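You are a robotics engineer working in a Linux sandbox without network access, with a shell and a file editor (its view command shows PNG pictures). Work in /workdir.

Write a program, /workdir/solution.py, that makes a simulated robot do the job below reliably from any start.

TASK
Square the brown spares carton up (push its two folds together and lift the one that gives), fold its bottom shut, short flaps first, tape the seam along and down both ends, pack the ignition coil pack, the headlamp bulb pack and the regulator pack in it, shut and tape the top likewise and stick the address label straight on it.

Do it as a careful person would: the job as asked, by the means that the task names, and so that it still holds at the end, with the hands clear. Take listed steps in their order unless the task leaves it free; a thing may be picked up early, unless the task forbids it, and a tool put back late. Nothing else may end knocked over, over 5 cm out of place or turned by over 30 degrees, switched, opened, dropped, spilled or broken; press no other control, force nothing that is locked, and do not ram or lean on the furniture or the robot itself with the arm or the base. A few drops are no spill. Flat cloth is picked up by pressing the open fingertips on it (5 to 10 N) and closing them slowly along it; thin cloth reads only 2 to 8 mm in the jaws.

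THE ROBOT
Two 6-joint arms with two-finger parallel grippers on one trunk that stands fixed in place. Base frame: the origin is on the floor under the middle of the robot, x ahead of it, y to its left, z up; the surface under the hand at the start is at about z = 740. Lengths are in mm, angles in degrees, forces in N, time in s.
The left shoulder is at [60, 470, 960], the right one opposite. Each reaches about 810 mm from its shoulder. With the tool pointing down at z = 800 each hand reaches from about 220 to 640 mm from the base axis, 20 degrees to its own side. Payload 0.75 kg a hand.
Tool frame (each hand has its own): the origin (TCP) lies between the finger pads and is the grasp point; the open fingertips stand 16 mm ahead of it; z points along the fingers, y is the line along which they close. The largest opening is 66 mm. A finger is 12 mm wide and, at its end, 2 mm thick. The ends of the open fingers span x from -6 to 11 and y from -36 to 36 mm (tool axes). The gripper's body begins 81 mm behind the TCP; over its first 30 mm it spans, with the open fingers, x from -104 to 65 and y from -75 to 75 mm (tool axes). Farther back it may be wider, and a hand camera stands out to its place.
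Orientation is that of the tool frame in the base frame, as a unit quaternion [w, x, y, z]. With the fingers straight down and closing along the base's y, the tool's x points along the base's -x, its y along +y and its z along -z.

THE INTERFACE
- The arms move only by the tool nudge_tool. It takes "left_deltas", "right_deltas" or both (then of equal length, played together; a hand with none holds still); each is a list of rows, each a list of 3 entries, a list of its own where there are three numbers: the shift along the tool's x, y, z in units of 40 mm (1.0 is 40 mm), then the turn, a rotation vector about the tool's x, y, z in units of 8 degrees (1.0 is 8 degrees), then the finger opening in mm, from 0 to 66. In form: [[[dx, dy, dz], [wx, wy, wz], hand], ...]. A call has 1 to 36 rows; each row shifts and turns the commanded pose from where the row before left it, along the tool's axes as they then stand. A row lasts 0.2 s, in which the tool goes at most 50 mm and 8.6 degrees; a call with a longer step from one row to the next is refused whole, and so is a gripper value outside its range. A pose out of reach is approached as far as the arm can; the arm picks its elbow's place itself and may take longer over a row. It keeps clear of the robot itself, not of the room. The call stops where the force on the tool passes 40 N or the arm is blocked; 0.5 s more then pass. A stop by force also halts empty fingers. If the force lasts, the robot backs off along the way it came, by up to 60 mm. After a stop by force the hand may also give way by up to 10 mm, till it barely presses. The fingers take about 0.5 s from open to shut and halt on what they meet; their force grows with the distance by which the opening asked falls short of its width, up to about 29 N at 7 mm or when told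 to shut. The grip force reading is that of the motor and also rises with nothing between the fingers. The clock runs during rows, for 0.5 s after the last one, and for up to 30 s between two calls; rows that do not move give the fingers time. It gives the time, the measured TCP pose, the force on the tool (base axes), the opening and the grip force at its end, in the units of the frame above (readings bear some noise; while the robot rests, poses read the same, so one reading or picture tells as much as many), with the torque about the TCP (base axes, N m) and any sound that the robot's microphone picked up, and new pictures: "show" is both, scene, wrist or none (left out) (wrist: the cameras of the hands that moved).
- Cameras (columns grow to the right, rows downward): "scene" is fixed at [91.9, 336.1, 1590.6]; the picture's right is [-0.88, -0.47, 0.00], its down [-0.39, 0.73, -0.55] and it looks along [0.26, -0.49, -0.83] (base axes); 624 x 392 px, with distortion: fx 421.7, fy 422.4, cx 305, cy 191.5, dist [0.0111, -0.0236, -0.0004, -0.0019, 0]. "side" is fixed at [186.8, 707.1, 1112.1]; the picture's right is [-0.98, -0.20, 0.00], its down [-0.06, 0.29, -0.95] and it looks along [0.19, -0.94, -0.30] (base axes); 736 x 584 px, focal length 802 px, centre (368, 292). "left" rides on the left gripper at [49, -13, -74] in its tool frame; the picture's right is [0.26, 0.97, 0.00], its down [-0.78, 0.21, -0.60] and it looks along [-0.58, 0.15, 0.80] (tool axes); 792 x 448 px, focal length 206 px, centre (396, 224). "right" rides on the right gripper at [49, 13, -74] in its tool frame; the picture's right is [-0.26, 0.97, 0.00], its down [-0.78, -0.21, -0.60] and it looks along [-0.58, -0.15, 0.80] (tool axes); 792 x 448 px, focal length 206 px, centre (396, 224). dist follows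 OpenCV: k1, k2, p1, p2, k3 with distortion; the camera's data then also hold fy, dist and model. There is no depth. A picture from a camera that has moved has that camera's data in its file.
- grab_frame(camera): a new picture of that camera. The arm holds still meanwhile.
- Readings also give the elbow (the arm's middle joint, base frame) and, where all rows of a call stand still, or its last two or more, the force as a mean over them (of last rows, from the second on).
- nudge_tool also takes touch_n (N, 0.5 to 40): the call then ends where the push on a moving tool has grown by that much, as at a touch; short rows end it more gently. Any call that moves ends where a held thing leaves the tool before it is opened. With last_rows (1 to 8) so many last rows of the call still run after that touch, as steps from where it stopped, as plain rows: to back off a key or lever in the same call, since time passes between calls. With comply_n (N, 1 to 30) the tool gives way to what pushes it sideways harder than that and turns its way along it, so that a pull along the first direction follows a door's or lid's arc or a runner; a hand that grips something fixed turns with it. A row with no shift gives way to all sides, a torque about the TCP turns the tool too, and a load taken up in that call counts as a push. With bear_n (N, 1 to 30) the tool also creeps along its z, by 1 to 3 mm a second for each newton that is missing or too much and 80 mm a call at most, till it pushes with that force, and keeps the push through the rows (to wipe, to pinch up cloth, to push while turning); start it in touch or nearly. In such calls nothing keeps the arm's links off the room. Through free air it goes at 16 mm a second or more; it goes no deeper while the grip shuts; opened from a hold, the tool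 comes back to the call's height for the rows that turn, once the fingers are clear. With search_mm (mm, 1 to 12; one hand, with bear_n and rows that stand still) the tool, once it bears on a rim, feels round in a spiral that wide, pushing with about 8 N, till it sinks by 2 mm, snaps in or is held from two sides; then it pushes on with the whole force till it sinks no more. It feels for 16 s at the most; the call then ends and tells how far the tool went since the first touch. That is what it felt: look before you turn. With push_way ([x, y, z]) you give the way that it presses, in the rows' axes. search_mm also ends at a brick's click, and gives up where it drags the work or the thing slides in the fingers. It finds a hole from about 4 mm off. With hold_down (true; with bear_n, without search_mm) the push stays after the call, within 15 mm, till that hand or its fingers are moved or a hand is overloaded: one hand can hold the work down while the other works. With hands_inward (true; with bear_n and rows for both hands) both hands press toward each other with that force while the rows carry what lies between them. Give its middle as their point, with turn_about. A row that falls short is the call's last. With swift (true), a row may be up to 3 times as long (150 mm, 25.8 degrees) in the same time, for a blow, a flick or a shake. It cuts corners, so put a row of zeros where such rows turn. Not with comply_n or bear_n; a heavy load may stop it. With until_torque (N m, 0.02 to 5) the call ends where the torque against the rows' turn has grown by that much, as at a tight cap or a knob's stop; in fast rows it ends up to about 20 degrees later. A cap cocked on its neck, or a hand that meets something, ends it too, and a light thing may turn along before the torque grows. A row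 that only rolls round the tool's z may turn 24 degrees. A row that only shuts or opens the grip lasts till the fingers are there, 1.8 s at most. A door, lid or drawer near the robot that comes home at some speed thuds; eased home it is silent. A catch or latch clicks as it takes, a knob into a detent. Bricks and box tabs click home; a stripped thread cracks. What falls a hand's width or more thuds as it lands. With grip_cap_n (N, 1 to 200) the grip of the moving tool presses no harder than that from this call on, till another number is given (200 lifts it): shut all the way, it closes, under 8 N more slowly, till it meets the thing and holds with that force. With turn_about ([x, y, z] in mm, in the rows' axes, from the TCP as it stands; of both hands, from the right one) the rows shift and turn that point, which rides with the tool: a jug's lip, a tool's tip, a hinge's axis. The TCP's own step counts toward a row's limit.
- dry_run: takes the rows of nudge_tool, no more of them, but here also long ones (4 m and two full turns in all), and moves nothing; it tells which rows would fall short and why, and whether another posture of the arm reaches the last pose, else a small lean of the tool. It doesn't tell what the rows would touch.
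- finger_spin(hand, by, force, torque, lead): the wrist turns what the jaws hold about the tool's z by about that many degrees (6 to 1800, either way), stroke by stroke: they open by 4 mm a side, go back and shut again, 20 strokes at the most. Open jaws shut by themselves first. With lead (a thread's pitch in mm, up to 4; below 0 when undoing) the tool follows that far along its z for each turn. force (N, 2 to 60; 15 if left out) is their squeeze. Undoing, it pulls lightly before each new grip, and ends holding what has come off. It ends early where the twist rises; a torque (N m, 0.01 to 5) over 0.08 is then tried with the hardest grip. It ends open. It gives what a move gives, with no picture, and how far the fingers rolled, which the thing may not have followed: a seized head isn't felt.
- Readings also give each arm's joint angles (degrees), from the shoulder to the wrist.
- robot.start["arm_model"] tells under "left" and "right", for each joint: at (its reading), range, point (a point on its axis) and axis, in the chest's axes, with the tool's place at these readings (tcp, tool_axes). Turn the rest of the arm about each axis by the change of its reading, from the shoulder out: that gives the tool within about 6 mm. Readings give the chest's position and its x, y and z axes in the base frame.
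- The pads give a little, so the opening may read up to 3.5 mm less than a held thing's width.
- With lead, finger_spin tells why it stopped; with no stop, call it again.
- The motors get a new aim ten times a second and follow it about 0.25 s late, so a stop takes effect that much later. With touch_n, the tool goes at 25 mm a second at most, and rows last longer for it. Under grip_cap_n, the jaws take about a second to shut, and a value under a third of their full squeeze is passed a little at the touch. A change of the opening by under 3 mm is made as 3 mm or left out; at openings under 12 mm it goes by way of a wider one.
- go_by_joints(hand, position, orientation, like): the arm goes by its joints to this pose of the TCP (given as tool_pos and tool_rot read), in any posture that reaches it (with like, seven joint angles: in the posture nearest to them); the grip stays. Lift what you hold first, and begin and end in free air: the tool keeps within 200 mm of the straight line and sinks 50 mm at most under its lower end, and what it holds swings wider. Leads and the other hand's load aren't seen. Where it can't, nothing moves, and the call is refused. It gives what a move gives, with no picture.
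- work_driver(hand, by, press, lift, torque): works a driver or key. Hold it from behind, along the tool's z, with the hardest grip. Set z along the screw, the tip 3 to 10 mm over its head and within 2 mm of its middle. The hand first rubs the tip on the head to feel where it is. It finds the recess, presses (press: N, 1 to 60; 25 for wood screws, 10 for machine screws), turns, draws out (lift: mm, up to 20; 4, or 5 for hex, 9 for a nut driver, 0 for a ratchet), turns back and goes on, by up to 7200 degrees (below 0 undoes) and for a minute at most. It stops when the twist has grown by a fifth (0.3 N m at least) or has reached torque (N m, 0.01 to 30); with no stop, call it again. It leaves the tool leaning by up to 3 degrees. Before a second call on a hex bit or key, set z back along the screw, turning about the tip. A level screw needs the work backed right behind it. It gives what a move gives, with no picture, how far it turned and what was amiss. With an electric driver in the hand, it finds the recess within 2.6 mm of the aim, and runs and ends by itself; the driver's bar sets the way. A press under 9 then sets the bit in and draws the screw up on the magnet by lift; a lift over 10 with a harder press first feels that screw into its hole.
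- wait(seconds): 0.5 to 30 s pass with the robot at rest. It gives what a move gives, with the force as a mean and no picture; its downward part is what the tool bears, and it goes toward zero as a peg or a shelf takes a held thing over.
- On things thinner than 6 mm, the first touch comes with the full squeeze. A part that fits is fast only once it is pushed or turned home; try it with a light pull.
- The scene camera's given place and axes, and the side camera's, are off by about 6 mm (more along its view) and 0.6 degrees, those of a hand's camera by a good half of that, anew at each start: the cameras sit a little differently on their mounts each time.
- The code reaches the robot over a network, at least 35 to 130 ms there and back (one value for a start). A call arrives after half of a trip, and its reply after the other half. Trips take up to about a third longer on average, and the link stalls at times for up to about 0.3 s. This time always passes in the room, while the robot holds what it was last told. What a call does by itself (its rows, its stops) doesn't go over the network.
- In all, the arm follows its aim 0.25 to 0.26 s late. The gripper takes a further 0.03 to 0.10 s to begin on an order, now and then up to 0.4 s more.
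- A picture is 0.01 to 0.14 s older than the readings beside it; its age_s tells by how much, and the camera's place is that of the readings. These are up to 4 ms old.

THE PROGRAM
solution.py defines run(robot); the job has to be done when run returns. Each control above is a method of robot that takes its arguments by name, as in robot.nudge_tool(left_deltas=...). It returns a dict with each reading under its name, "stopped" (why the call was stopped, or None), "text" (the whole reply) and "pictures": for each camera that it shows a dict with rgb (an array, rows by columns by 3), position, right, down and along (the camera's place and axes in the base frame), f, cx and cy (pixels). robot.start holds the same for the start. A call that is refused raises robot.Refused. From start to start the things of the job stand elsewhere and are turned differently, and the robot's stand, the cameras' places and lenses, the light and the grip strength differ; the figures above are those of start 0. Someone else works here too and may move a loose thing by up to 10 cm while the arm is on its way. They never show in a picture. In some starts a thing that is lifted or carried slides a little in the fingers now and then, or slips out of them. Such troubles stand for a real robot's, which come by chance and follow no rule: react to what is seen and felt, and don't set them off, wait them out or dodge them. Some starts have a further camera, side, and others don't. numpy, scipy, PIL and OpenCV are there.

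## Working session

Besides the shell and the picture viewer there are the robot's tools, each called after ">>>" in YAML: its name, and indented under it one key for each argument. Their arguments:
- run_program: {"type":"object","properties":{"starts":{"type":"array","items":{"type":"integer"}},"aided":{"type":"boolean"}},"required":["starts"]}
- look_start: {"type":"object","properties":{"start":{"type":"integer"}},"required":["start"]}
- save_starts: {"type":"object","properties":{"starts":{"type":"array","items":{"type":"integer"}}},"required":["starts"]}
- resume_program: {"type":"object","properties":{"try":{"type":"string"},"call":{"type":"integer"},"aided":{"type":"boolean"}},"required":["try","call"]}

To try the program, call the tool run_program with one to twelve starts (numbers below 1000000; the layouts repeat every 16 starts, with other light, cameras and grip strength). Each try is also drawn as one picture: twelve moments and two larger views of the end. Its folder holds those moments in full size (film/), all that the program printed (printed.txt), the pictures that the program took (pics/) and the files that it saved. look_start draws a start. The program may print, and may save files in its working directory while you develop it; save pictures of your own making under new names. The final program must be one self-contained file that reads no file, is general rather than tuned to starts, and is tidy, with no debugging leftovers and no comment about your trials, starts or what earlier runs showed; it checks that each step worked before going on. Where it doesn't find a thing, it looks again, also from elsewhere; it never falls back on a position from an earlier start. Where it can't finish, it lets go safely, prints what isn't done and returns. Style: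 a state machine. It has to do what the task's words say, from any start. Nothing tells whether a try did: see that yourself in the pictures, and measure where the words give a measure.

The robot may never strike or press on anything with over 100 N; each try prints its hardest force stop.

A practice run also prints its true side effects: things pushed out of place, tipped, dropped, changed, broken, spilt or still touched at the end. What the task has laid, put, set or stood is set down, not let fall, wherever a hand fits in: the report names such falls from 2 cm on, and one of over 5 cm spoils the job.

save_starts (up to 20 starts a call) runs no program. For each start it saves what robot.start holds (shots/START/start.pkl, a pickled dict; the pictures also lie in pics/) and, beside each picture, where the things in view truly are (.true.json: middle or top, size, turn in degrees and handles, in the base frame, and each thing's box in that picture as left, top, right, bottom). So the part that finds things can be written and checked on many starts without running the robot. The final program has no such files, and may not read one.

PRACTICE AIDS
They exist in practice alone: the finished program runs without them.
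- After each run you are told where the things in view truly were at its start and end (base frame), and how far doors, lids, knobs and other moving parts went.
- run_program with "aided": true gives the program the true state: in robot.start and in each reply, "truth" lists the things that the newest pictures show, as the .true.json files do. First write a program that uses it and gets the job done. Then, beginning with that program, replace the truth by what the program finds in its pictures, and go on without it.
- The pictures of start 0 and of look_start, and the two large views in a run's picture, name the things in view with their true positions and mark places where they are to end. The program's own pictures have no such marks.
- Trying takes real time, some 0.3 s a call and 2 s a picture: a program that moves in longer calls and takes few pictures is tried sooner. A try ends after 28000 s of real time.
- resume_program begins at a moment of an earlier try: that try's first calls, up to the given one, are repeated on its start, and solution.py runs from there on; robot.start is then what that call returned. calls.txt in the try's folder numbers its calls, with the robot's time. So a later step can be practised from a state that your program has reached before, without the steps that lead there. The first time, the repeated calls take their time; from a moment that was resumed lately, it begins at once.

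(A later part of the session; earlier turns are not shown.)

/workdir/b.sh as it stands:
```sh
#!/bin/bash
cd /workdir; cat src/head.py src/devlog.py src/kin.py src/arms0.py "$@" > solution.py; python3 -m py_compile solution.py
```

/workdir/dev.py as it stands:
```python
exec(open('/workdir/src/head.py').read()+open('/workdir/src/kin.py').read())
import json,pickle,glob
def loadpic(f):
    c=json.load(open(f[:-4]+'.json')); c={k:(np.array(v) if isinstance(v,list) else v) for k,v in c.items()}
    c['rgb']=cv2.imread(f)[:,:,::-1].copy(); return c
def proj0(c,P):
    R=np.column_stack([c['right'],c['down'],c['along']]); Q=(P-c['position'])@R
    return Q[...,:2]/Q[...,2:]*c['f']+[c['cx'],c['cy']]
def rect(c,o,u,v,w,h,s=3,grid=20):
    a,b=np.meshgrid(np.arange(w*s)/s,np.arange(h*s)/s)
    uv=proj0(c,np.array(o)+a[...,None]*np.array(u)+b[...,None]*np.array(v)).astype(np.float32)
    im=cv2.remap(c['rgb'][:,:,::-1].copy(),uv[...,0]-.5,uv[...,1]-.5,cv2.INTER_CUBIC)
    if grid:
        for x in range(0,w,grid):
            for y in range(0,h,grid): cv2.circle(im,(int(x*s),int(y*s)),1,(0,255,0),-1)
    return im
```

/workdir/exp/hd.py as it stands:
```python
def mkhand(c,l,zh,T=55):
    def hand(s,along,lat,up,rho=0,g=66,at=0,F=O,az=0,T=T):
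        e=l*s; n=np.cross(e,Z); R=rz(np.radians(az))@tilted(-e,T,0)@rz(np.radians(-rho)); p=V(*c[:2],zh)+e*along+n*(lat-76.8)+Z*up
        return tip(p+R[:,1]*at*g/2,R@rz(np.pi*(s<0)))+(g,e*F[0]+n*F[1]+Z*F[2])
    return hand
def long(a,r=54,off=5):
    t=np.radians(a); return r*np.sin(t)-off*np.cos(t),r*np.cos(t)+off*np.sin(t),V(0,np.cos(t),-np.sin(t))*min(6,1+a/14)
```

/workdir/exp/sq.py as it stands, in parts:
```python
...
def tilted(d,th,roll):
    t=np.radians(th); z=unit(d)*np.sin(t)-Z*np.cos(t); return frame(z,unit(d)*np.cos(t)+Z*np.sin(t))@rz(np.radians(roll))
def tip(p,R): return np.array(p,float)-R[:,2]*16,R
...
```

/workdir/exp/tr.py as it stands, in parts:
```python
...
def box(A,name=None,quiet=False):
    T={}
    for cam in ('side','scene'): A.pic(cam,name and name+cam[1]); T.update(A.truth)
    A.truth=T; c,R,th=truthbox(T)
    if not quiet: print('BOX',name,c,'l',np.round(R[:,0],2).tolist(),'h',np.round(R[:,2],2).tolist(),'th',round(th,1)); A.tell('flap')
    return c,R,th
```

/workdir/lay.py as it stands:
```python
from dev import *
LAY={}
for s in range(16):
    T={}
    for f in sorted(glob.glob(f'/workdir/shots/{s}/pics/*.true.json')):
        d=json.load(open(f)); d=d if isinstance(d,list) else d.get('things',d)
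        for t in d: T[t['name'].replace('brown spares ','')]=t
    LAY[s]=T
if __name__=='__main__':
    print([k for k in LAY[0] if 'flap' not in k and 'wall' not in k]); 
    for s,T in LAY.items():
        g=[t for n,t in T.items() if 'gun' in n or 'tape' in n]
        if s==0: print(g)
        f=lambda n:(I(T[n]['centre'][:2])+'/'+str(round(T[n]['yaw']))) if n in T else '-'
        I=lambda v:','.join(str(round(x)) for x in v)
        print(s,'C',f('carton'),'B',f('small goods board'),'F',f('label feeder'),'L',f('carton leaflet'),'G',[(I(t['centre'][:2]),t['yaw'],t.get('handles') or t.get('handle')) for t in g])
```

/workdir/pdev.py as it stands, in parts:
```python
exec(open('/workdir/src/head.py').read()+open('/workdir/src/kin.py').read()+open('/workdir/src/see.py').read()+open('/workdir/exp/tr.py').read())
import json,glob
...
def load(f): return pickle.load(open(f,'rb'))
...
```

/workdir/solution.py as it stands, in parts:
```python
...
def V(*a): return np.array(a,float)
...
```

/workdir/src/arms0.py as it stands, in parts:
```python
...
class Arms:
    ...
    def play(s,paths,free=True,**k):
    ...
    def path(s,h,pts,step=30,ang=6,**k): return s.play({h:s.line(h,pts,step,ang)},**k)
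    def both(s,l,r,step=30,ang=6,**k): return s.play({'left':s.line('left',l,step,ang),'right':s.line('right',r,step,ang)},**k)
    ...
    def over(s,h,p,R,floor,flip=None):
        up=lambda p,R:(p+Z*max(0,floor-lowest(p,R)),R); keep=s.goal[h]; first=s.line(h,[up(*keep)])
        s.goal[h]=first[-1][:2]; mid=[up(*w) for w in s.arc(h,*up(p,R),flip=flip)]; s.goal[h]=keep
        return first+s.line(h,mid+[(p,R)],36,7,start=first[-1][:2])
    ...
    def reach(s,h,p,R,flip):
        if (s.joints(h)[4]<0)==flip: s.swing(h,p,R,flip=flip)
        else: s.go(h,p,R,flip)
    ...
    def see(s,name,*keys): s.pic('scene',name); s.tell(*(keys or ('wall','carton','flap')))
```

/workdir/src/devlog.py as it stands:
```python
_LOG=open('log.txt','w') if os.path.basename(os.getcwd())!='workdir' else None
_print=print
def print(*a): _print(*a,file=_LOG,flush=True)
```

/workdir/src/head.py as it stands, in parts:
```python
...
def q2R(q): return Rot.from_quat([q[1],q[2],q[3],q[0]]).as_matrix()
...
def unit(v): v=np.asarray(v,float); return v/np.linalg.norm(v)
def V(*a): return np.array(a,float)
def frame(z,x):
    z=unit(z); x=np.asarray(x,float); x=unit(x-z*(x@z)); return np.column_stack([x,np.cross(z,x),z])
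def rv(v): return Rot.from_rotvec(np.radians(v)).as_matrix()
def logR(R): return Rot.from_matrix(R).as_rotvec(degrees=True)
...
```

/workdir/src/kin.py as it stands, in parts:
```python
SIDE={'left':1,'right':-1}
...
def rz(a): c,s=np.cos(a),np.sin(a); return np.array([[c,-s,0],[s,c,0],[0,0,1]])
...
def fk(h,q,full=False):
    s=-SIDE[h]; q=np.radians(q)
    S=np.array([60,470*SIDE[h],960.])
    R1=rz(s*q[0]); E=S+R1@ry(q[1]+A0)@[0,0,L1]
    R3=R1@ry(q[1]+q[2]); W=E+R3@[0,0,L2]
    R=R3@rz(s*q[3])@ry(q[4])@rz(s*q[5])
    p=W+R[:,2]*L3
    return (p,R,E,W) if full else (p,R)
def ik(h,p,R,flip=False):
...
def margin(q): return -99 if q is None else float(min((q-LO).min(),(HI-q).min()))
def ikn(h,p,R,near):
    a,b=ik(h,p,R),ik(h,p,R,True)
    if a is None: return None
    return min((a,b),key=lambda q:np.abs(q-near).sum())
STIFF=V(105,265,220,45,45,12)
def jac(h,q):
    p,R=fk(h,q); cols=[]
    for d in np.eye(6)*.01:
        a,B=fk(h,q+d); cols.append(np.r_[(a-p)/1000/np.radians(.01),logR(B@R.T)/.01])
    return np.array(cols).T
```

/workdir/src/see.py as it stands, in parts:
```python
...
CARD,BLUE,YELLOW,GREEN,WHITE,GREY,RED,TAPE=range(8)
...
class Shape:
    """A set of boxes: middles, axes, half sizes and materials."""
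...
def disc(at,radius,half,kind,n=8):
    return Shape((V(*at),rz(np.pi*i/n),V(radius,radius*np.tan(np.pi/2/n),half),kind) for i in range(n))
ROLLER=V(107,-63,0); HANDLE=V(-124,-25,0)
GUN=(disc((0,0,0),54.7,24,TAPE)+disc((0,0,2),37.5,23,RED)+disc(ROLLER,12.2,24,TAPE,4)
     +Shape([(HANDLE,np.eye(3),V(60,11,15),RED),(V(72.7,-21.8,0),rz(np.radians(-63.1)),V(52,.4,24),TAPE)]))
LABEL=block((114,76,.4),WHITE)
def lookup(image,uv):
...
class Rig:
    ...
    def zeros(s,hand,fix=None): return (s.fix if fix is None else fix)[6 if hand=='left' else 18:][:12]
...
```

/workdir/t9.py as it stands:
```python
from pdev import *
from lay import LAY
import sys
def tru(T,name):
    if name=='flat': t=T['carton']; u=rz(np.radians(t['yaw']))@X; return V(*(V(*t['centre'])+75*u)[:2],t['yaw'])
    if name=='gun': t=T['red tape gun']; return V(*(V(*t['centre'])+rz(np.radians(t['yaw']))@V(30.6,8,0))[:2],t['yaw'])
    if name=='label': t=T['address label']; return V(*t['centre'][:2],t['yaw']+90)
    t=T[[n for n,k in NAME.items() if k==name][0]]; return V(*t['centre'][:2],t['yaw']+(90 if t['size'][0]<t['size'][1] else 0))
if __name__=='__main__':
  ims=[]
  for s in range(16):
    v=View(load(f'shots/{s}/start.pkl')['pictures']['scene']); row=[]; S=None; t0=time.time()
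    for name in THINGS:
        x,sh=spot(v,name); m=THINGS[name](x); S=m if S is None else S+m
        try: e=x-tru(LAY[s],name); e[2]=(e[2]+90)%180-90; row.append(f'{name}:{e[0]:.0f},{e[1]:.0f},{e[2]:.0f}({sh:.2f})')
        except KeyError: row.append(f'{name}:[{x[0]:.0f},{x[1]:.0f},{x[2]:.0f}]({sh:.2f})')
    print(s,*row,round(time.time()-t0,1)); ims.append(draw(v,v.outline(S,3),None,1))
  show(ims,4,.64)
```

View /workdir/v/m.png

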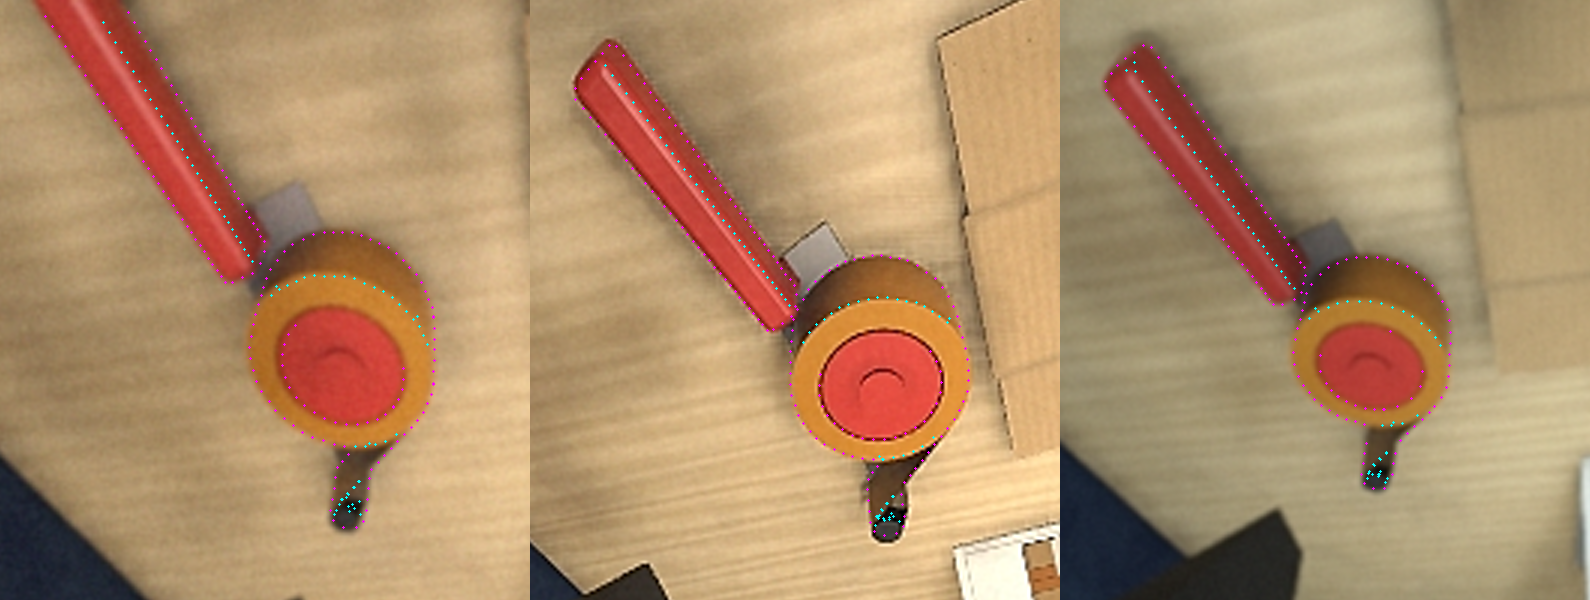

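```bash
cd /workdir && python3 - <<'E'
s=open('src/see.py').read()
a=s.index("ROLLER=V("); b=s.index("LABEL=block")
s=s[:a]+'''ROLLER=V(102.5,-58,0); HANDLE=V(-125,-26.4,0)
GUN=(disc((0,0,0),52.6,24,TAPE)+disc((0,0,2),35.8,23,RED)+disc(ROLLER,12.8,24,TAPE,4)
     +Shape([(HANDLE,np.eye(3),V(64,10,14.3),RED),(V(69.2,-20.3,0),rz(np.radians(-63.5)),V(49,.4,24),TAPE)]))
'''+s[b:]
open('src/see.py','w').write(s)
E
sed -i 's/V(30.6,8,0))\[:2\]/V(37,9.6,0))[:2]/' t9.py
for r in 029 030 031 032 033; do echo == $r; grep -h "TRUTH" runs/${r}_start0/log.txt runs/${r}_start0/printed.txt 2>/dev/null | cut -c1-150 | head -12; done; grep -ho "\(left\|right\) B:[0-9]*" runs/0[2-5]*/log.txt | sed 's/.*://' | sort -n | uniq -c | tail -8; sed -n 50,58p runs/035_start0/calls.txt | cut -c1-100
```

```text
== 029
   TRUTH back B:0; back T:0; front T:0; right B:-0; right T:-0
   TRUTH back B:-4; back T:0; front B:0; left B:0; left T:0; right B:-0; right T:0
   TRUTH back B:-4; back T:0; front B:0; left B:0; left T:0; right B:-0; right T:0
   TRUTH back B:-2; front B:0; left B:0; left T:1; right B:-0
   TRUTH back B:-2; back T:1; front B:-1; left B:4; left T:1; right B:4; right T:0
   TRUTH back B:-2; back T:0; front B:-1; left B:3; left T:1; right B:3; right T:0
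   TRUTH back B:-4; back T:-0; front B:-2; left B:4; left T:1; right B:5; right T:0
== 030
   TRUTH back B:0; back T:0; front T:0; right B:-0; right T:-0
   TRUTH back B:1; back T:1; front B:0; left B:0; left T:0; right B:-0; right T:-0
   TRUTH back B:3; back T:-1; front B:0; front T:2; left B:0; left T:0; right B:-0
   TRUTH back B:1; back T:-1; front B:0; left B:0; left T:0; right B:-0
   TRUTH back B:1; back T:-0; front B:0; left B:25; left T:0; right B:20; right T:-0
   TRUTH back B:1; back T:-0; front B:0; left B:55; left T:0; right B:52; right T:-0
   TRUTH back B:1; back T:0; front B:0; left B:82; left T:0; right B:88; right T:-0
   TRUTH back B:2; back T:-0; front B:0; left B:97; left T:0; right B:113; right T:-0
== 031
   TRUTH back B:0; front B:0; front T:2; left B:50; right B:58; right T:-0
   TRUTH back B:1; back T:-0; front B:0; left B:50; left T:0; right B:58; right T:-0
   TRUTH back B:3; back T:2; front B:4; front T:1; left B:50; right B:58; right T:-0
   TRUTH back B:3; back T:2; front B:4; front T:1; left B:50; right B:58; right T:-0
   TRUTH back B:2; back T:1; front B:1; front T:1; left B:50; right B:58; right T:-0
   TRUTH back B:2; front B:1; front T:1; left B:50; left T:0; right B:58; right T:-0
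== 032
   TRUTH back B:0; back T:0; front T:0; right B:-0; right T:-0
   TRUTH back B:5; back T:4; front B:0; front T:1; left B:0; left T:0; right B:-0
   TRUTH back B:2; back T:0; front B:0; front T:1; left B:0; left T:0; right B:-0
   TRUTH back B:1; back T:0; front B:0; left B:0; left T:0; right B:-0
   TRUTH back B:-8; back T:-1; front B:-10; left B:12; left T:0; right B:7; right T:-0
   TRUTH back B:-16; back T:-1; front B:-1; front T:5; left B:-16; left T:-2; right B:1
   TRUTH back B:-16; back T:-1; front B:-1; front T:5; left B:-17; left T:-3; right B:1
== 033
   TRUTH back B:1; back T:0; front B:0; left B:0; left T:0; right B:-0
   TRUTH back B:1; back T:0; front B:0; left B:4; left T:0; right B:2; right T:-0
   TRUTH back B:1; back T:0; front B:0; left B:6; left T:0; right B:4; right T:-0
   TRUTH back B:1; back T:0; front B:0; left B:10; left T:0; right B:8; right T:-0
   TRUTH back B:1; back T:0; front B:0; left B:14; left T:0; right B:11; right T:-0
   TRUTH back B:1; back T:0; front B:0; left B:26; left T:0; right B:14; right T:-0
   TRUTH back B:1; back T:1; front B:-1; left B:37; left T:0; right B:16; right T:-0
      2 103
      3 104
      2 105
      8 106
      1 107
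      3 108
      1 113
      1 134
50 67.0 s grab_frame
51 69.8 s nudge_tool
52 69.8 s grab_frame
53 69.9 s grab_frame
54 70.9 s nudge_tool
55 72.0 s nudge_tool
56 72.1 s grab_frame
57 72.2 s grab_frame
58 73.3 s nudge_tool
```

```bash
cd /workdir && grep -l "B:134" runs/0[2-5]*/log.txt; grep -h -A6 "B:134" runs/0[2-5]*/log.txt | grep TRUTH | cut -c1-140; cat > exp/e1.py <<'E'
def run(robot):
    A=Arms(robot); c,B,th=box(A,'b'); l=B[:,0]*np.sign(B[0,0]); zh=c[2]+50.5; hand=mkhand(c,l,zh)
    def two(ws,**k): return A.both([hand(-1,*w) for w in ws],[hand(1,*w) for w in ws],**k)
    def short(a,r=50,off=5):
        t=np.radians(a); return (111.7-r*np.sin(t)+off*np.cos(t),76.8,-3.5+r*np.cos(t)+off*np.sin(t),0,66,0,-V(np.cos(t),0,np.sin(t))*min(4,1+a/25))
    print(c,l); box(A,'f0')
E
sed -n 1,40p runs/035_start0/log.txt | cut -c1-160 | grep -v "^[0-9]" | tail -8; sed -n 1,22p runs/040_start0/log.txt | cut -c1-150
```

```text
runs/043_start0/log.txt
   TRUTH back B:32; back T:4; front B:14; front T:-1; left B:83; left T:0; right B:134; right T:-0
BOX f1 [ 367.1 -143.2  866.3] l [-0.29, -0.96, -0.0] h [-0.0, 0.0, -1.0] th 89.2
   TRUTH back B:1; front B:0; front T:1; left B:95; left T:0; right B:106; right T:-0
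BOX f2 [ 362.5 -141.1  866.3] l [-0.31, -0.95, 0.0] h [-0.0, -0.0, -1.0] th 90.8
   TRUTH back B:48; front B:3; front T:0; left B:97; left T:0; right B:101; right T:-0
BOX f3 [ 373.5 -149.3  866.2] l [-0.27, -0.96, -0.0] h [-0.0, 0.0, -1.0] th 88.8
   TRUTH back B:90; front B:1; front T:-3; left B:99; left T:0; right B:90; right T:-0
BOX f4 [ 391.7 -163.4  865.5] l [-0.4, -0.92, 0.0] h [-0.01, 0.0, -1.0] th 89.0
   TRUTH back B:90; back T:12; front B:40; front T:-7; left B:90; right B:90; right T:-0
resumed (np.float64(0.19999999999998863), '/workdir/runs/037_start0/states.pkl')
BOX b [ 366.7 -144.   866.3] l [-0.28, -0.96, 0.0] h [-0.0, 0.0, -1.0] th 87.4
   TRUTH back B:0; front B:0; front T:1; left B:100; left T:0; right B:106; right T:-0
90.8 l 333 -44 982 err -1 0 -1 est 0 1 2 g 65.8 
90.8 r 400 -245 981 err 1 -1 -2 est -1 -1 2 g 66.0 
93.1 l 330 -56 934 err 0 2 -1 est 0 0 -3 g 65.6 
93.1 r 406 -233 940 err 2 -2 4 est 0 3 -8 g 65.2 
BOX f1 [ 364.5 -142.   866.3] l [-0.29, -0.96, -0.0] h [0.0, 0.0, -1.0] th 87.5
   TRUTH back B:1; back T:0; front B:0; left B:94; left T:0; right B:102; right T:-0
95.9 l 331 -67 937 err -4 -1 -8 est 6 0 2 g 66.0 
95.9 r 405 -227 950 err 7 -5 5 est -4 8 -10 g 66.0 
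BOX r45 [ 363.  -145.5  866.3] l [-0.25, -0.97, 0.0] h [-0.0, -0.0, -1.0] th 88.6
   TRUTH back B:21; back T:3; front B:14; front T:0; left B:102; left T:0; right B:99; right T:-0
97.8 l 336 -73 941 err -7 -1 -8 est 5 3 1 g 66.0 
97.8 r 395 -222 953 err 5 -6 4 est -3 9 -13 g 65.6 
BOX r60 [ 364.4 -146.7  866.3] l [-0.27, -0.96, -0.0] h [0.0, 0.0, -1.0] th 90.7
   TRUTH back B:40; back T:3; front B:24; front T:0; left B:101; left T:0; right B:100
99.8 l 348 -80 941 err -10 -2 -11 est 6 1 0 g 65.6 
99.8 r 380 -216 953 err 4 -6 0 est -3 7 -10 g 65.4 
BOX r80 [ 366.7 -147.7  866.3] l [-0.3, -0.96, -0.0] h [0.0, 0.0, -1.0] th 92.5
   TRUTH back B:58; back T:2; front B:42; front T:0; left B:101; left T:0; right B:102
```

```bash
cd /workdir && grep -n " 8[5-9]\.[0-9] s\| 90\.[0-9] s" runs/040_start0/calls.txt | cut -c1-60; cat > exp/e1.py <<'E'
def run(robot):
    A=Arms(robot); c,B,th=box(A,'b'); l=B[:,0]; zh=c[2]+50.5; hand=mkhand(c,l,zh); h='right'
    A.both([hand(-1,110,76.8,60),hand(-1,160,76.8,110)],[hand(1,110,76.8,60),hand(1,140,76.8,120)],free=False); box(A,'f0')
    n=np.cross(l,Z)
    def P(inn,up,g,F=O):
        R=tilted(n,12,180); R=R if True else R
        return tip(V(*c[:2],zh-3.5)+l*(111.7-inn+g/2)+n*12+Z*up,R)+(g,F)
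    print(n,ik(h,*P(40,60,50)[:2]))
    A.play({h:A.over(h,*P(40,70,50)[:2],zh+60,flip=False)}); A.path(h,[P(40,40,50)])
    A.path(h,[P(40,0,50,-Z*4)],step=6,free=False); box(A,'f1')
    A.path(h,[P(40,-25,46,-Z*5)],step=5,free=False); box(A,'f2')
    for g in(30,18,8,0):
        A.path(h,[P(g-4,-32,g,-Z*3)]*4,step=3,free=False); box(A,f'g{g}')
    A.path(h,[P(30,-32,40)]*3,free=False); A.path(h,[P(36,90,46)],step=10,free=False); box(A,'f3')
E
./b.sh exp/sq.py exp/tr.py exp/hd.py exp/e1.py
```

```text
63:63 85.0 s grab_frame
64:64 90.8 s nudge_tool
```

```bash
cd /workdir && sed -n 58,64p runs/040_start0/calls.txt | cut -c1-60; sed -n 58,66p runs/037_start0/calls.txt | cut -c1-60; cat last.sh two.py
```

```text
58 73.3 s nudge_tool
59 80.3 s nudge_tool
60 81.5 s nudge_tool
61 84.8 s nudge_tool
62 84.9 s grab_frame
63 85.0 s grab_frame
64 90.8 s nudge_tool
58 73.3 s nudge_tool
59 80.3 s nudge_tool
60 81.5 s nudge_tool
61 84.8 s nudge_tool
62 84.9 s grab_frame
63 85.0 s grab_frame
64 90.6 s nudge_tool
65 93.0 s nudge_tool
66 98.6 s nudge_tool
#!/bin/bash
d=$(ls -d /workdir/runs/* | tail -1); echo $d; cut -c1-200 $d/log.txt | tail -n +${1:-1}; tail -5 $d/printed.txt
import sys,cv2,numpy as np,glob
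# two.py name... : scene crop + side for each name, one row each
d=sorted(glob.glob('/workdir/runs/*'))[-1]; rows=[]
for n in sys.argv[1:]:
    a=cv2.imread(f'{d}/{n}c.png'); b=cv2.imread(f'{d}/{n}i.png')
    if a is None: continue
    a=cv2.resize(a[0:280,170:450],None,fx=1.5,fy=1.5,interpolation=cv2.INTER_CUBIC); b=b[:420,150:600]; r=np.hstack([a,b]); cv2.putText(r,n,(3,14),0,.5,(0,255,255),1); rows.append(r)
if len(rows)%2 and len(rows)>1: rows.append(rows[0]*0)
M=np.vstack([np.hstack(rows[i:i+2]) for i in range(0,len(rows),2)]) if rows else np.zeros((20,20,3),np.uint8)
cv2.imwrite('/workdir/v/m.png',M)
```

>>> resume_program:
  try: "040_start0"
  call: 61
  aided: true

```text
start 0: the program ran to its end; ended at 114 s after 30 calls; force stops 1, the hardest at 41 N; side effects: none; picture: runs/061_start0/film.png
truly, at the start (base frame, mm): brown spares carton middle [387.0, -150.0, 742.0], turned -90.0 degrees; ignition coil pack middle [332.0, 198.0, 770.0], turned -90.0 degrees; brown spares carton inside top [342.0, -150.0, 818.0], turned -90.0 degrees; headlamp bulb pack middle [287.0, 90.0, 771.0], turned -90.0 degrees; regulator pack middle [377.0, 90.0, 767.0], turned -90.0 degrees; address label middle [506.0, 120.0, 815.0], turned -90.0 degrees; small goods board middle [332.0, 130.0, 744.0], turned -90.0 degrees; label feeder middle [532.0, 120.0, 777.0], turned -90.0 degrees; brown spares carton left bottom flap middle [302.0, -115.0, 748.0], turned to 0.0 degrees (shut 90.0, open 0.0); brown spares carton front bottom flap middle [298.0, -150.0, 742.0], turned to 0.0 degrees (shut 90.0, open 0.0); brown spares carton left wall middle [387.0, -115.0, 748.0], turned to 2.0 degrees (shut 90.0, open 0.0); brown spares carton left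 top flap middle [472.0, -115.0, 748.0], turned to 0.0 degrees (shut 90.0, open 0.0); brown spares carton back bottom flap middle [298.0, -300.0, 751.0], turned to 0.0 degrees (shut 90.0, open 0.0); brown spares carton back wall middle [387.0, -300.0, 751.0], turned to 178.0 degrees (shut 90.0, open 0.0); brown spares carton front top flap middle [476.0, -150.0, 742.0], turned to 0.0 degrees (shut 90.0, open 0.0); brown spares carton back top flap middle [476.0, -300.0, 751.0], turned to 0.0 degrees (shut 90.0, open 0.0)
truly, at the end (base frame, mm): brown spares carton middle [276.0, -137.0, 866.0], turned -98.0 degrees; ignition coil pack middle [332.0, 198.0, 770.0], turned -90.0 degrees; brown spares carton inside top [352.0, -148.0, 911.0], turned -98.0 degrees; headlamp bulb pack middle [287.0, 90.0, 771.0], turned -90.0 degrees; regulator pack middle [371.0, 86.0, 767.0], turned -87.0 degrees; address label middle [506.0, 120.0, 815.0], turned -90.0 degrees; brown spares carton right bottom flap middle [341.0, -232.0, 891.0], turned to 125.2 degrees (shut 90.0, open 0.0); brown spares carton back bottom flap middle [427.0, -167.0, 955.0], turned to 0.3 degrees (shut 90.0, open 0.0); brown spares carton front bottom flap middle [275.0, -137.0, 955.0], turned to -0.9 degrees (shut 90.0, open 0.0); brown spares carton left bottom flap middle [362.0, -70.0, 938.0], turned to 49.9 degrees (shut 90.0, open 0.0); brown spares carton right wall middle [336.0, -262.0, 866.0], turned to 86.9 degrees (shut 90.0, open 0.0); brown spares carton back wall middle [427.0, -167.0, 866.0], turned to 93.1 degrees (shut 90.0, open 0.0); brown spares carton left wall middle [367.0, -41.0, 866.0], turned to 86.9 degrees (shut 90.0, open 0.0); brown spares carton right top flap middle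 [335.0, -262.0, 782.0], turned to -0.0 degrees (shut 90.0, open 0.0); brown spares carton back top flap middle [427.0, -167.0, 778.0], turned to -0.2 degrees (shut 90.0, open 0.0); brown spares carton front top flap middle [277.0, -137.0, 778.0], turned to 1.2 degrees (shut 90.0, open 0.0)
truly, parts that move: brown spares carton left bottom flap turns from 90 (shut) to 0 (open) degrees: 0 at the start, 0 to 99.7 on the way, 49.9 at the end; brown spares carton front bottom flap turns from 90 (shut) to 0 (open) degrees: 0 at the start, -0.9 to 0.1 on the way, -0.9 at the end; brown spares carton left wall turns from 90 (shut) to 0 (open) degrees: 2 at the start, 2 to 135 on the way, 86.9 at the end; brown spares carton left top flap turns from 90 (shut) to 0 (open) degrees: 0 at the start, 0 to 0 on the way, 0 at the end; brown spares carton back bottom flap turns from 90 (shut) to 0 (open) degrees: 0 at the start, -8.8 to 4.6 on the way, 0.3 at the end; brown spares carton back wall turns from 90 (shut) to 0 (open) degrees: 178 at the start, 45 to 178 on the way, 93.1 at the end; brown spares carton front top flap turns from 90 (shut) to 0 (open) degrees: 0 at the start, 0 to 1.5 on the way, 1.2 at the end; brown spares carton back top flap turns from 90 (shut) to 0 (open) degrees: 0 at the start, -0.4 to 3.1 on the way, -0.2 at the end
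```

```bash
cd /workdir && ./last.sh; python3 two.py f1 f2 g0 f3
```

```text
/workdir/runs/061_start0
resumed (np.float64(1.7999999999999972), '/workdir/runs/037_start0/states.pkl')
BOX b [ 368.  -144.2  866.3] l [-0.27, -0.96, 0.0] h [-0.0, 0.0, -1.0] th 87.4
   TRUTH back B:0; back T:-0; front B:-1; front T:1; left B:100; left T:0; right B:106; right T:-0
87.0 l 412 23 1029 err -2 1 -7 est 0 1 2 g 65.8 
87.0 r 325 -291 1047 err -2 1 1 est 0 -1 1 g 65.8 
BOX f0 [ 367.5 -144.   866.3] l [-0.26, -0.97, 0.0] h [-0.0, 0.0, -1.0] th 87.6
   TRUTH back B:0; front B:-1; front T:2; left B:50; left T:0; right B:54; right T:-0
[-1.   0.3  0. ] [  35.5    6.4   96.5    9.3   84.8 -130.6]
97.5 r 334 -236 998 err 1 0 -1 est 0 1 2 g 65.8 
98.3 r 332 -234 969 err -2 1 0 est 1 0 -1 g 51.8 
100.2 r 336 -234 928 err 2 1 -1 est -1 -1 -2 g 49.2 
BOX f1 [ 367.5 -144.   866.4] l [-0.26, -0.97, -0.0] h [0.0, 0.0, -1.0] th 87.6
   TRUTH back B:0; back T:-0; front B:-1; front T:2; left B:50; left T:0; right B:101; right T:-0
102.2 r 335 -235 902 err 0 -2 -2 est -1 0 -2 g 46.2 
BOX f2 [ 366.5 -145.   866.4] l [-0.26, -0.97, 0.0] h [-0.0, -0.0, -1.0] th 87.5
   TRUTH back B:0; back T:-0; front B:-1; front T:2; left B:50; left T:0; right B:132; right T:-0
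103.9 r 334 -237 897 err 1 2 0 est 0 -1 -3 g 29.2 stopped in row 4 (right hand): the held thing left the tool; the commanded pose is now the measured one
BOX g30 [ 366. -143.  867.] l [-0.26, -0.97, -0.0] h [0.0, 0.0, -1.0] th 87.4
   TRUTH back B:0; back T:-0; front B:-1; front T:1; left B:50; left T:0; right B:146; right T:-0
105.7 r 332 -244 897 err 0 1 0 est -1 0 -2 g 17.2 stopped in row 4 (right hand): the held thing left the tool; the commanded pose is now the measured one
BOX g18 [ 360.  -143.8  866.4] l [-0.2, -0.98, 0.0] h [-0.0, -0.0, -1.0] th 88.1
   TRUTH back B:0; back T:-0; front B:-1; front T:1; left B:50; left T:0; right B:160; right T:-0
107.5 r 329 -250 897 err -1 0 0 est 0 0 -2 g 8.4 
BOX g8 [ 352.3 -144.5  866.7] l [-0.15, -0.99, -0.0] h [0.0, 0.0, -1.0] th 88.0
   TRUTH back B:0; back T:-0; front B:-1; front T:1; left B:50; left T:0; right B:172; right T:-0
109.2 r 328 -253 896 err 0 0 0 est 0 0 -3 g 7.8 
BOX g0 [ 350.5 -148.2  866.3] l [-0.15, -0.99, 0.0] h [-0.0, -0.0, -1.0] th 87.9
   TRUTH back B:0; back T:-0; front B:-1; front T:1; left B:50; right B:172; right T:-0
110.7 r 334 -242 897 err 1 -2 0 est 0 1 -2 g 40.0 
113.9 r 334 -238 1019 err 1 -1 0 est 0 1 0 g 46.0 
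BOX f3 [ 351.3 -151.8  866.3] l [-0.14, -0.99, 0.0] h [0.0, -0.0, -1.0] th 86.9
   TRUTH back B:0; back T:-0; front B:-1; front T:1; left B:50; left T:0; right B:125; right T:-0
```

View /workdir/v/m.png

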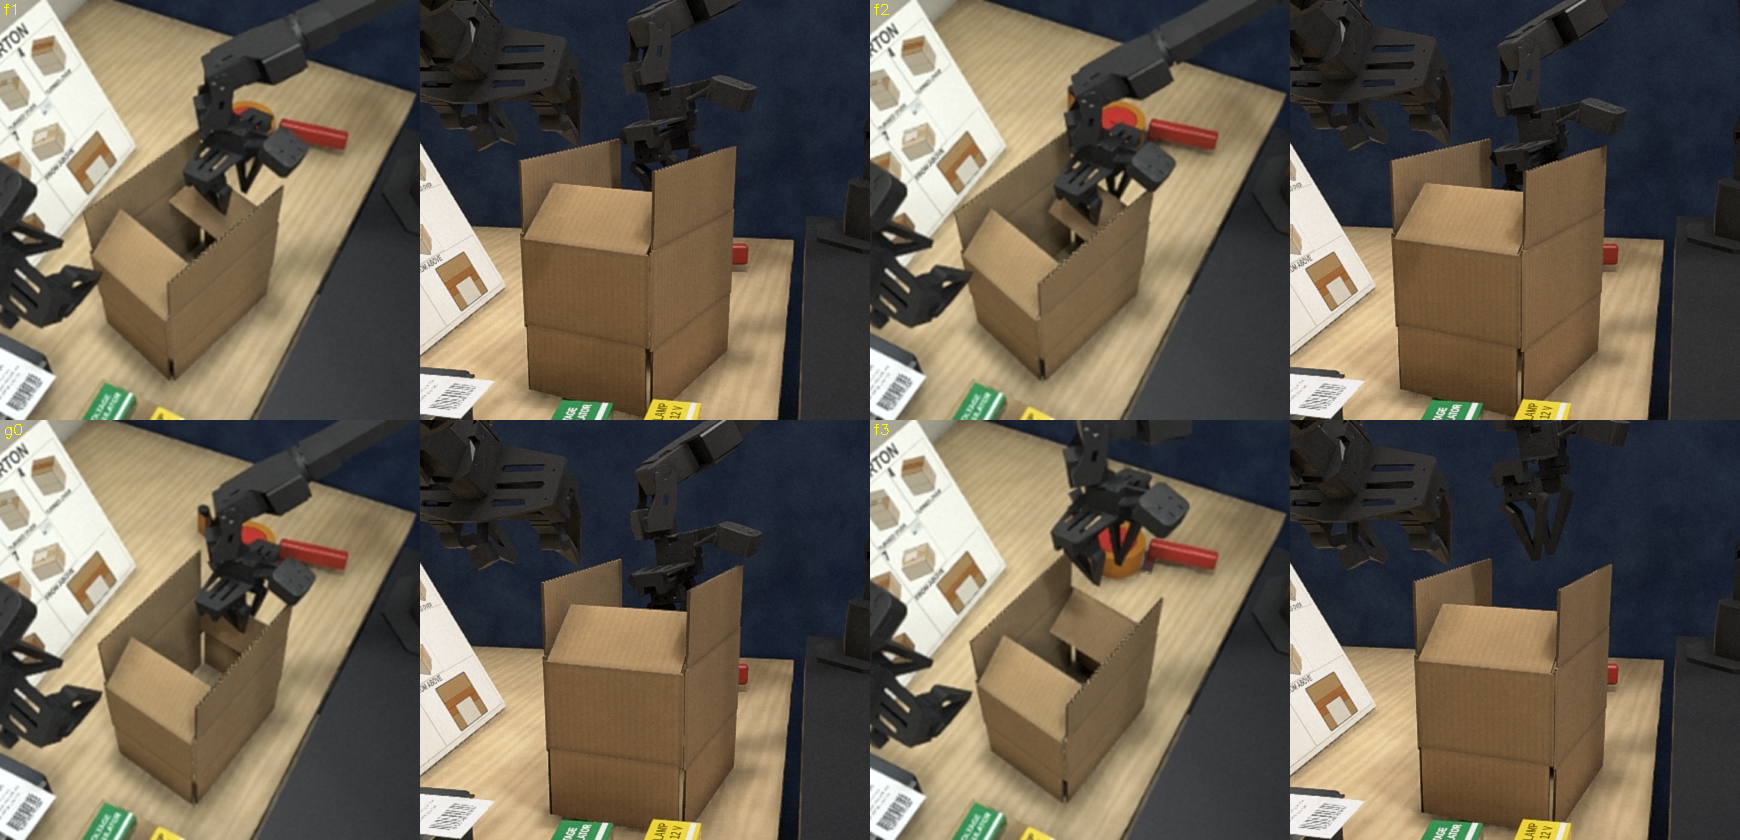

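```bash
cd /workdir
cat > src/arms.py <<'E'

class Trouble(Exception):
    """A step did not go as planned."""
class Dropped(Trouble):
    """A held thing left the fingers."""
STIFF=V(105,265,220,45,45,12)
PLAY=V(.33,.55,.5,.3,.2,.35); SAG=V(0,.15,.15,0,0,0)
HULL=np.array([[0,36,16],[0,-36,16],[25,75,-81],[25,-75,-81],[-25,75,-81],[-25,-75,-81],[65,25,-70],[65,-25,-70],[-104,22,-100],[-104,-22,-100],[-104,0,-135],[35,0,-230],[-35,0,-230]])
def lowest(p,R): return p[2]+(HULL@R[2]).min()
def tilted(d,tilt,roll=180):
    """Tool axes that point down, tilted toward d; at roll 180 the camera is underneath."""
    t=np.radians(tilt); return frame(unit(d)*np.sin(t)-Z*np.cos(t),unit(d)*np.cos(t)+Z*np.sin(t))@rz(np.radians(roll))
def heading(deg): return rz(np.radians(deg))@X
def tip(p,R): return p-R[:,2]*16,R
def blend(A,B,k): return A@rv(logR(A.T@B)*k)
def slack(hand,poses,flip=False):
    """Least room to a joint limit along a list of poses, in degrees; below zero if out of reach."""
    q=ik(hand,*poses[0][:2],flip); least=margin(q)
    for w in poses[1:]:
        if q is None: break
        n=ikn(hand,*w[:2],q); least=min(least,margin(n) if n is None or np.abs(n-q).max()<70 else -50); q=n
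    return least
class Arms:
    """Moves both arms along waypoints (place, axes, opening, push), making up for joint zeros, friction and softness."""
    def __init__(s,robot,rig):
        s.robot,s.rig,s.now=robot,rig,robot.start
        s.gap={h:66 for h in SIDE}; s.load={h:(0,O) for h in SIDE}; s.cmd,s.goal,s.way,s.push,s.trust={},{},{},{},{}
        s.reset()
    def reset(s):
        for h in SIDE: s.cmd[h],s.goal[h],s.way[h],s.push[h],s.trust[h]=s.reading(h),s.pose(h),np.zeros(6),np.zeros(6),1.
    def reading(s,h): return V(*s.now[h+'_tool_pos']),q2R(s.now[h+'_tool_rot'])
    def raw(s,h):
        q=np.delete(s.now[h+'_joint angles'],2); n=ikn(h,*s.reading(h),q); return q if n is None else n
    def joints(s,h): return s.raw(h)+s.rig.zeros(h)[:6]
    def pose(s,h): return fk(h,s.joints(h))
    def error(s,h): return s.pose(h)[0]-s.goal[h][0]
    def opening(s,h): return s.now[h+'_finger_gap']
    def bend(s,h,q,push):
        weight,at=s.load[h]; total=push+np.r_[Z*weight,np.cross(fk(h,q)[1]@at/1000,Z*weight)]
        return np.degrees(jac(h,q).T@total/STIFF) if total.any() else 0
    def felt(s,h):
        """The force that the hand exerts, from how far its joints trail their command."""
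        q=s.raw(h); aim=ikn(h,*s.cmd[h],q)
        if aim is None: return O
        return np.linalg.lstsq(jac(h,q)[:3].T/STIFF[:,None],np.radians(aim+SAG-PLAY*s.way[h]-q-s.bend(h,q,np.zeros(6))),rcond=None)[0]
    def commands(s,h,path):
        q=s.joints(h); way=s.way[h]; out=[]
        for w in path:
            n=ikn(h,w[0],w[1],q)
            if margin(n)<0: raise Trouble(f'the {h} hand cannot reach {np.round(w[0])}')
            way=np.clip(way+(n-q)/.15,-1,1); q=n; push=w[3] if len(w)>3 else s.push[h]
            out.append(fk(h,q-s.rig.zeros(h)[:6]+PLAY*way-SAG+s.bend(h,q,push))+(w[2] if len(w)>2 else None,way,push))
        return out
    def send(s,**rows):
        s.now=s.robot.nudge_tool(**rows); why=s.now['stopped']
        if why:
            if 'left the tool' in why:
                for h in SIDE:
                    if h+'_deltas' in rows: s.cmd[h],s.goal[h],s.way[h],s.push[h]=s.reading(h),s.pose(h),np.zeros(6),np.zeros(6)
                raise Dropped(why)
            s.reset(); raise Trouble(why)
    def play(s,paths,free=SIDE):
        """Run dense paths together; hands named in free touch nothing, so what error they end with is corrected."""
        n=max(map(len,paths.values())); paths={h:v+[v[-1]]*(n-len(v)) for h,v in paths.items()}
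        aims={h:s.commands(h,v) for h,v in paths.items()}
        for i in range(0,n,36):
            rows={}
            for h,v in aims.items():
                p,R=s.cmd[h]; rows[h+'_deltas']=[]
                for w in v[i:i+36]:
                    if w[2] is not None: s.gap[h]=w[2]
                    d=capped(R.T@(w[0]-p),49); r=capped(logR(R.T@w[1]),8.5)
                    rows[h+'_deltas'].append([(d/40).tolist(),(r/8).tolist(),float(s.gap[h])]); p,R=p+R@d,R@rv(r)
                s.cmd[h],s.way[h],s.push[h],s.goal[h]=(p,R),w[3],w[4],paths[h][min(i+35,n-1)][:2]
            s.send(**rows)
        for h in paths:
            if h in free:
                p,R=s.pose(h); g=s.trust[h]; s.trust[h]=max(.35,g*.6)
                s.cmd[h]=(s.cmd[h][0]+g*capped(p-s.goal[h][0],12),rv(g*capped(logR(R@s.goal[h][1].T),3))@s.cmd[h][1])
    def line(s,h,points,step=30,turn=6,start=None):
        """Dense straight path through waypoints; an entry left out or None stays as it is."""
        p0,R0=start or s.goal[h]; f0=s.push[h]; out=[]
        for w in points:
            p1,R1,gap,f1=(tuple(w)+(None,)*3)[:4]
            p1=p0 if p1 is None else p1; R1=R0 if R1 is None else R1; f1=f0 if f1 is None else np.r_[f1,np.zeros(6-len(f1))]
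            r=logR(R0.T@R1); n=max(1,int(np.ceil(max(norm(p1-p0)/step,norm(r)/turn,norm(f1-f0)/1.5))))
            out+=[(p0+(p1-p0)*i/n,R0@rv(r*i/n),gap,f0+(f1-f0)*i/n) for i in range(1,n+1)]; p0,R0,f0=p1,R1,f1
        return out
    def arc(s,h,p,R,flip=False,start=None):
        """Path on which every joint turns evenly."""
        q0=ikn(h,*(start or s.goal[h]),s.joints(h)); q1=ik(h,p,R,flip)
        if q0 is None or margin(q1)<0: raise Trouble(f'the {h} hand cannot reach {np.round(p)}')
        n=max(2,int(np.abs(q1-q0).max()/10))
        while True:
            w=[fk(h,q0+(q1-q0)*i/n) for i in range(n+1)]
            if all(norm(a[0]-b[0])<38 and norm(logR(a[1].T@b[1]))<7 for a,b in zip(w,w[1:])): return w[1:]
            n+=1+n//8
    def over(s,h,p,R,floor,gap=None,flip=False):
        """Path to a pose that keeps the whole hand above the height floor on the way."""
        up=lambda p,R:(p+Z*max(0,floor-lowest(p,R)),R); first=up(*s.goal[h])
        return s.line(h,[first+(None,O)]+[up(*w)+(gap,) for w in s.arc(h,*up(p,R),flip,first)]+[(p,R,gap)],40,7.5)
    def path(s,h,points,step=30,turn=6,free=SIDE): s.play({h:s.line(h,points,step,turn)},free)
    def both(s,left,right,step=30,turn=6,free=SIDE): s.play({'left':s.line('left',left,step,turn),'right':s.line('right',right,step,turn)},free)
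    def shift(s,h,d,step=30,free=SIDE): s.path(h,[(s.goal[h][0]+d,)],step,free=free)
    def grip(s,h,gap,cap=None,rows=1):
        s.gap[h]=gap; s.send(**{h+'_deltas':[[[0,0,0],[0,0,0],float(gap)]]*rows},**({'grip_cap_n':cap} if cap else {}))
E
python3 - <<'E'
h=open('/workdir/src/head.py').read()
if 'def capped' not in h:
    h=h.replace("def frame(","norm=np.linalg.norm\ndef capped(v,most): return v*min(1,most/(norm(v)+1e-9))\ndef frame(")
    open('/workdir/src/head.py','w').write(h)
k=open('/workdir/src/kin.py').read()
if 'def jac' not in k:
    k+='''def jac(h,q):
    p,R=fk(h,q); moved=[fk(h,q+d) for d in np.eye(6)*.01]
    return np.array([np.r_[(a-p)/1000/np.radians(.01),logR(B@R.T)/.01] for a,B in moved]).T
'''
    open('/workdir/src/kin.py','w').write(k)
print(k[-600:])
E
python3 - <<'E'
import pickle,numpy as np
for s in range(16):
    d=pickle.load(open(f'/workdir/shots/{s}/start.pkl','rb')); print(s,np.round(d['left_tool_pos']),np.round(d['right_tool_pos']),np.round(np.delete(d['left_joint angles'],2)),np.round(np.delete(d['right_joint angles'],2)),d['chest position'])
E
```

```text
an2(M[1,2],M[0,2]); q6=np.arctan2(M[2,1],-M[2,0])
    if flip: q5,q4,q6=-q5,q4-np.pi*np.sign(q4),q6-np.pi*np.sign(q6)
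    return np.degrees([s*az,q2,q3,s*q4,q5,s*q6])
def margin(q): return -99 if q is None else float(min((q-LO).min(),(HI-q).min()))
def ikn(h,p,R,near):
    a,b=ik(h,p,R),ik(h,p,R,True)
    if a is None: return None
    return min((a,b),key=lambda q:np.abs(q-near).sum())
STIFF=V(105,265,220,45,45,12)
def jac(h,q):
    p,R=fk(h,q); cols=[]
    for d in np.eye(6)*.01:
        a,B=fk(h,q+d); cols.append(np.r_[(a-p)/1000/np.radians(.01),logR(B@R.T)/.01])
    return np.array(cols).T

0 [382. 170. 984.] [ 321. -149. 1046.] [43. 18. 81.  0. 83. 43.] [51. 11. 78.  0. 92. 51.] [0.2, 0.0, 960.0]
1 [ 330.  130. 1047.] [ 330. -125. 1014.] [52. 16. 71.  0. 94. 51.] [52. 17. 76.  0. 88. 52.] [0.1, -0.0, 960.0]
2 [ 361.  211. 1018.] [ 330. -124. 1014.] [41.  8. 87.  0. 85. 41.] [52. 17. 76.  0. 88. 52.] [0.1, 0.1, 960.0]
3 [ 322.  147. 1036.] [ 390. -211. 1017.] [51. 12. 79.  0. 90. 51.] [38. 13. 81.  0. 87. 38.] [0.2, -0.0, 960.1]
4 [ 377.  303. 1068.] [ 278.  -74. 1051.] [28.  0. 88.  0. 93. 28.] [61. 20. 65.  0. 97. 61.] [-0.1, -0.1, 960.2]
5 [ 324.  143. 1042.] [ 323. -143.  997.] [51. 13. 77.  0. 92. 51.] [51. 13. 85.  0. 83. 51.] [0.1, -0.1, 960.0]
6 [ 352.  226. 1054.] [ 329. -125. 1012.] [40.  5. 85.  0. 91. 40.] [52. 16. 77.  0. 88. 52.] [0.1, -0.0, 960.1]
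7 [326. 137. 992.] [ 321. -149. 1058.] [51. 15. 84.  0. 83. 51.] [51. 12. 76.  0. 94. 50.] [0.1, -0.1, 959.8]
8 [ 340.   95. 1033.] [ 313. -166. 1052.] [53. 23. 63.  0. 95. 53.] [50.  8. 82.  0. 92. 50.] [-0.2, 0.0, 960.1]
9 [ 274.   93. 1060.] [ 370. -192.  977.] [60. 16. 69.  0. 96. 60.] [42. 13. 88.  0. 79. 42.] [-0.1, 0.0, 960.0]
10 [ 346.   68. 1000.] [ 372. -281.  992.] [55. 29. 60.  0. 93. 54.] [31.  3. 99.  0. 79. 31.] [-0.2, 0.0, 959.9]
11 [340.  94. 994.] [ 305. -179. 1066.] [53. 24. 70.  0. 88. 53.] [50.  5. 83.  0. 93. 50.] [0.1, 0.1, 960.1]
12 [339.  98. 992.] [ 374. -283. 1041.] [53. 23. 72.  0. 87. 53.] [31.  2. 91.  0. 88. 31.] [-0.0, -0.2, 960.0]
13 [ 333.  119. 1006.] [ 355. -220. 1060.] [52. 18. 76.  0. 87. 52.] [40.  6. 82.  0. 93. 40.] [0.0, -0.1, 959.9]
14 [ 313.  165. 1037.] [ 334. -113. 1011.] [50.  8. 84.  0. 89. 50.] [52. 19. 73.  0. 89. 52.] [0.1, -0.1, 960.0]
15 [335. 113. 984.] [ 318. -153. 1025.] [52. 20. 78.  0. 84. 52.] [51. 11. 83.  0. 88. 50.] [-0.1, 0.1, 960.0]
```

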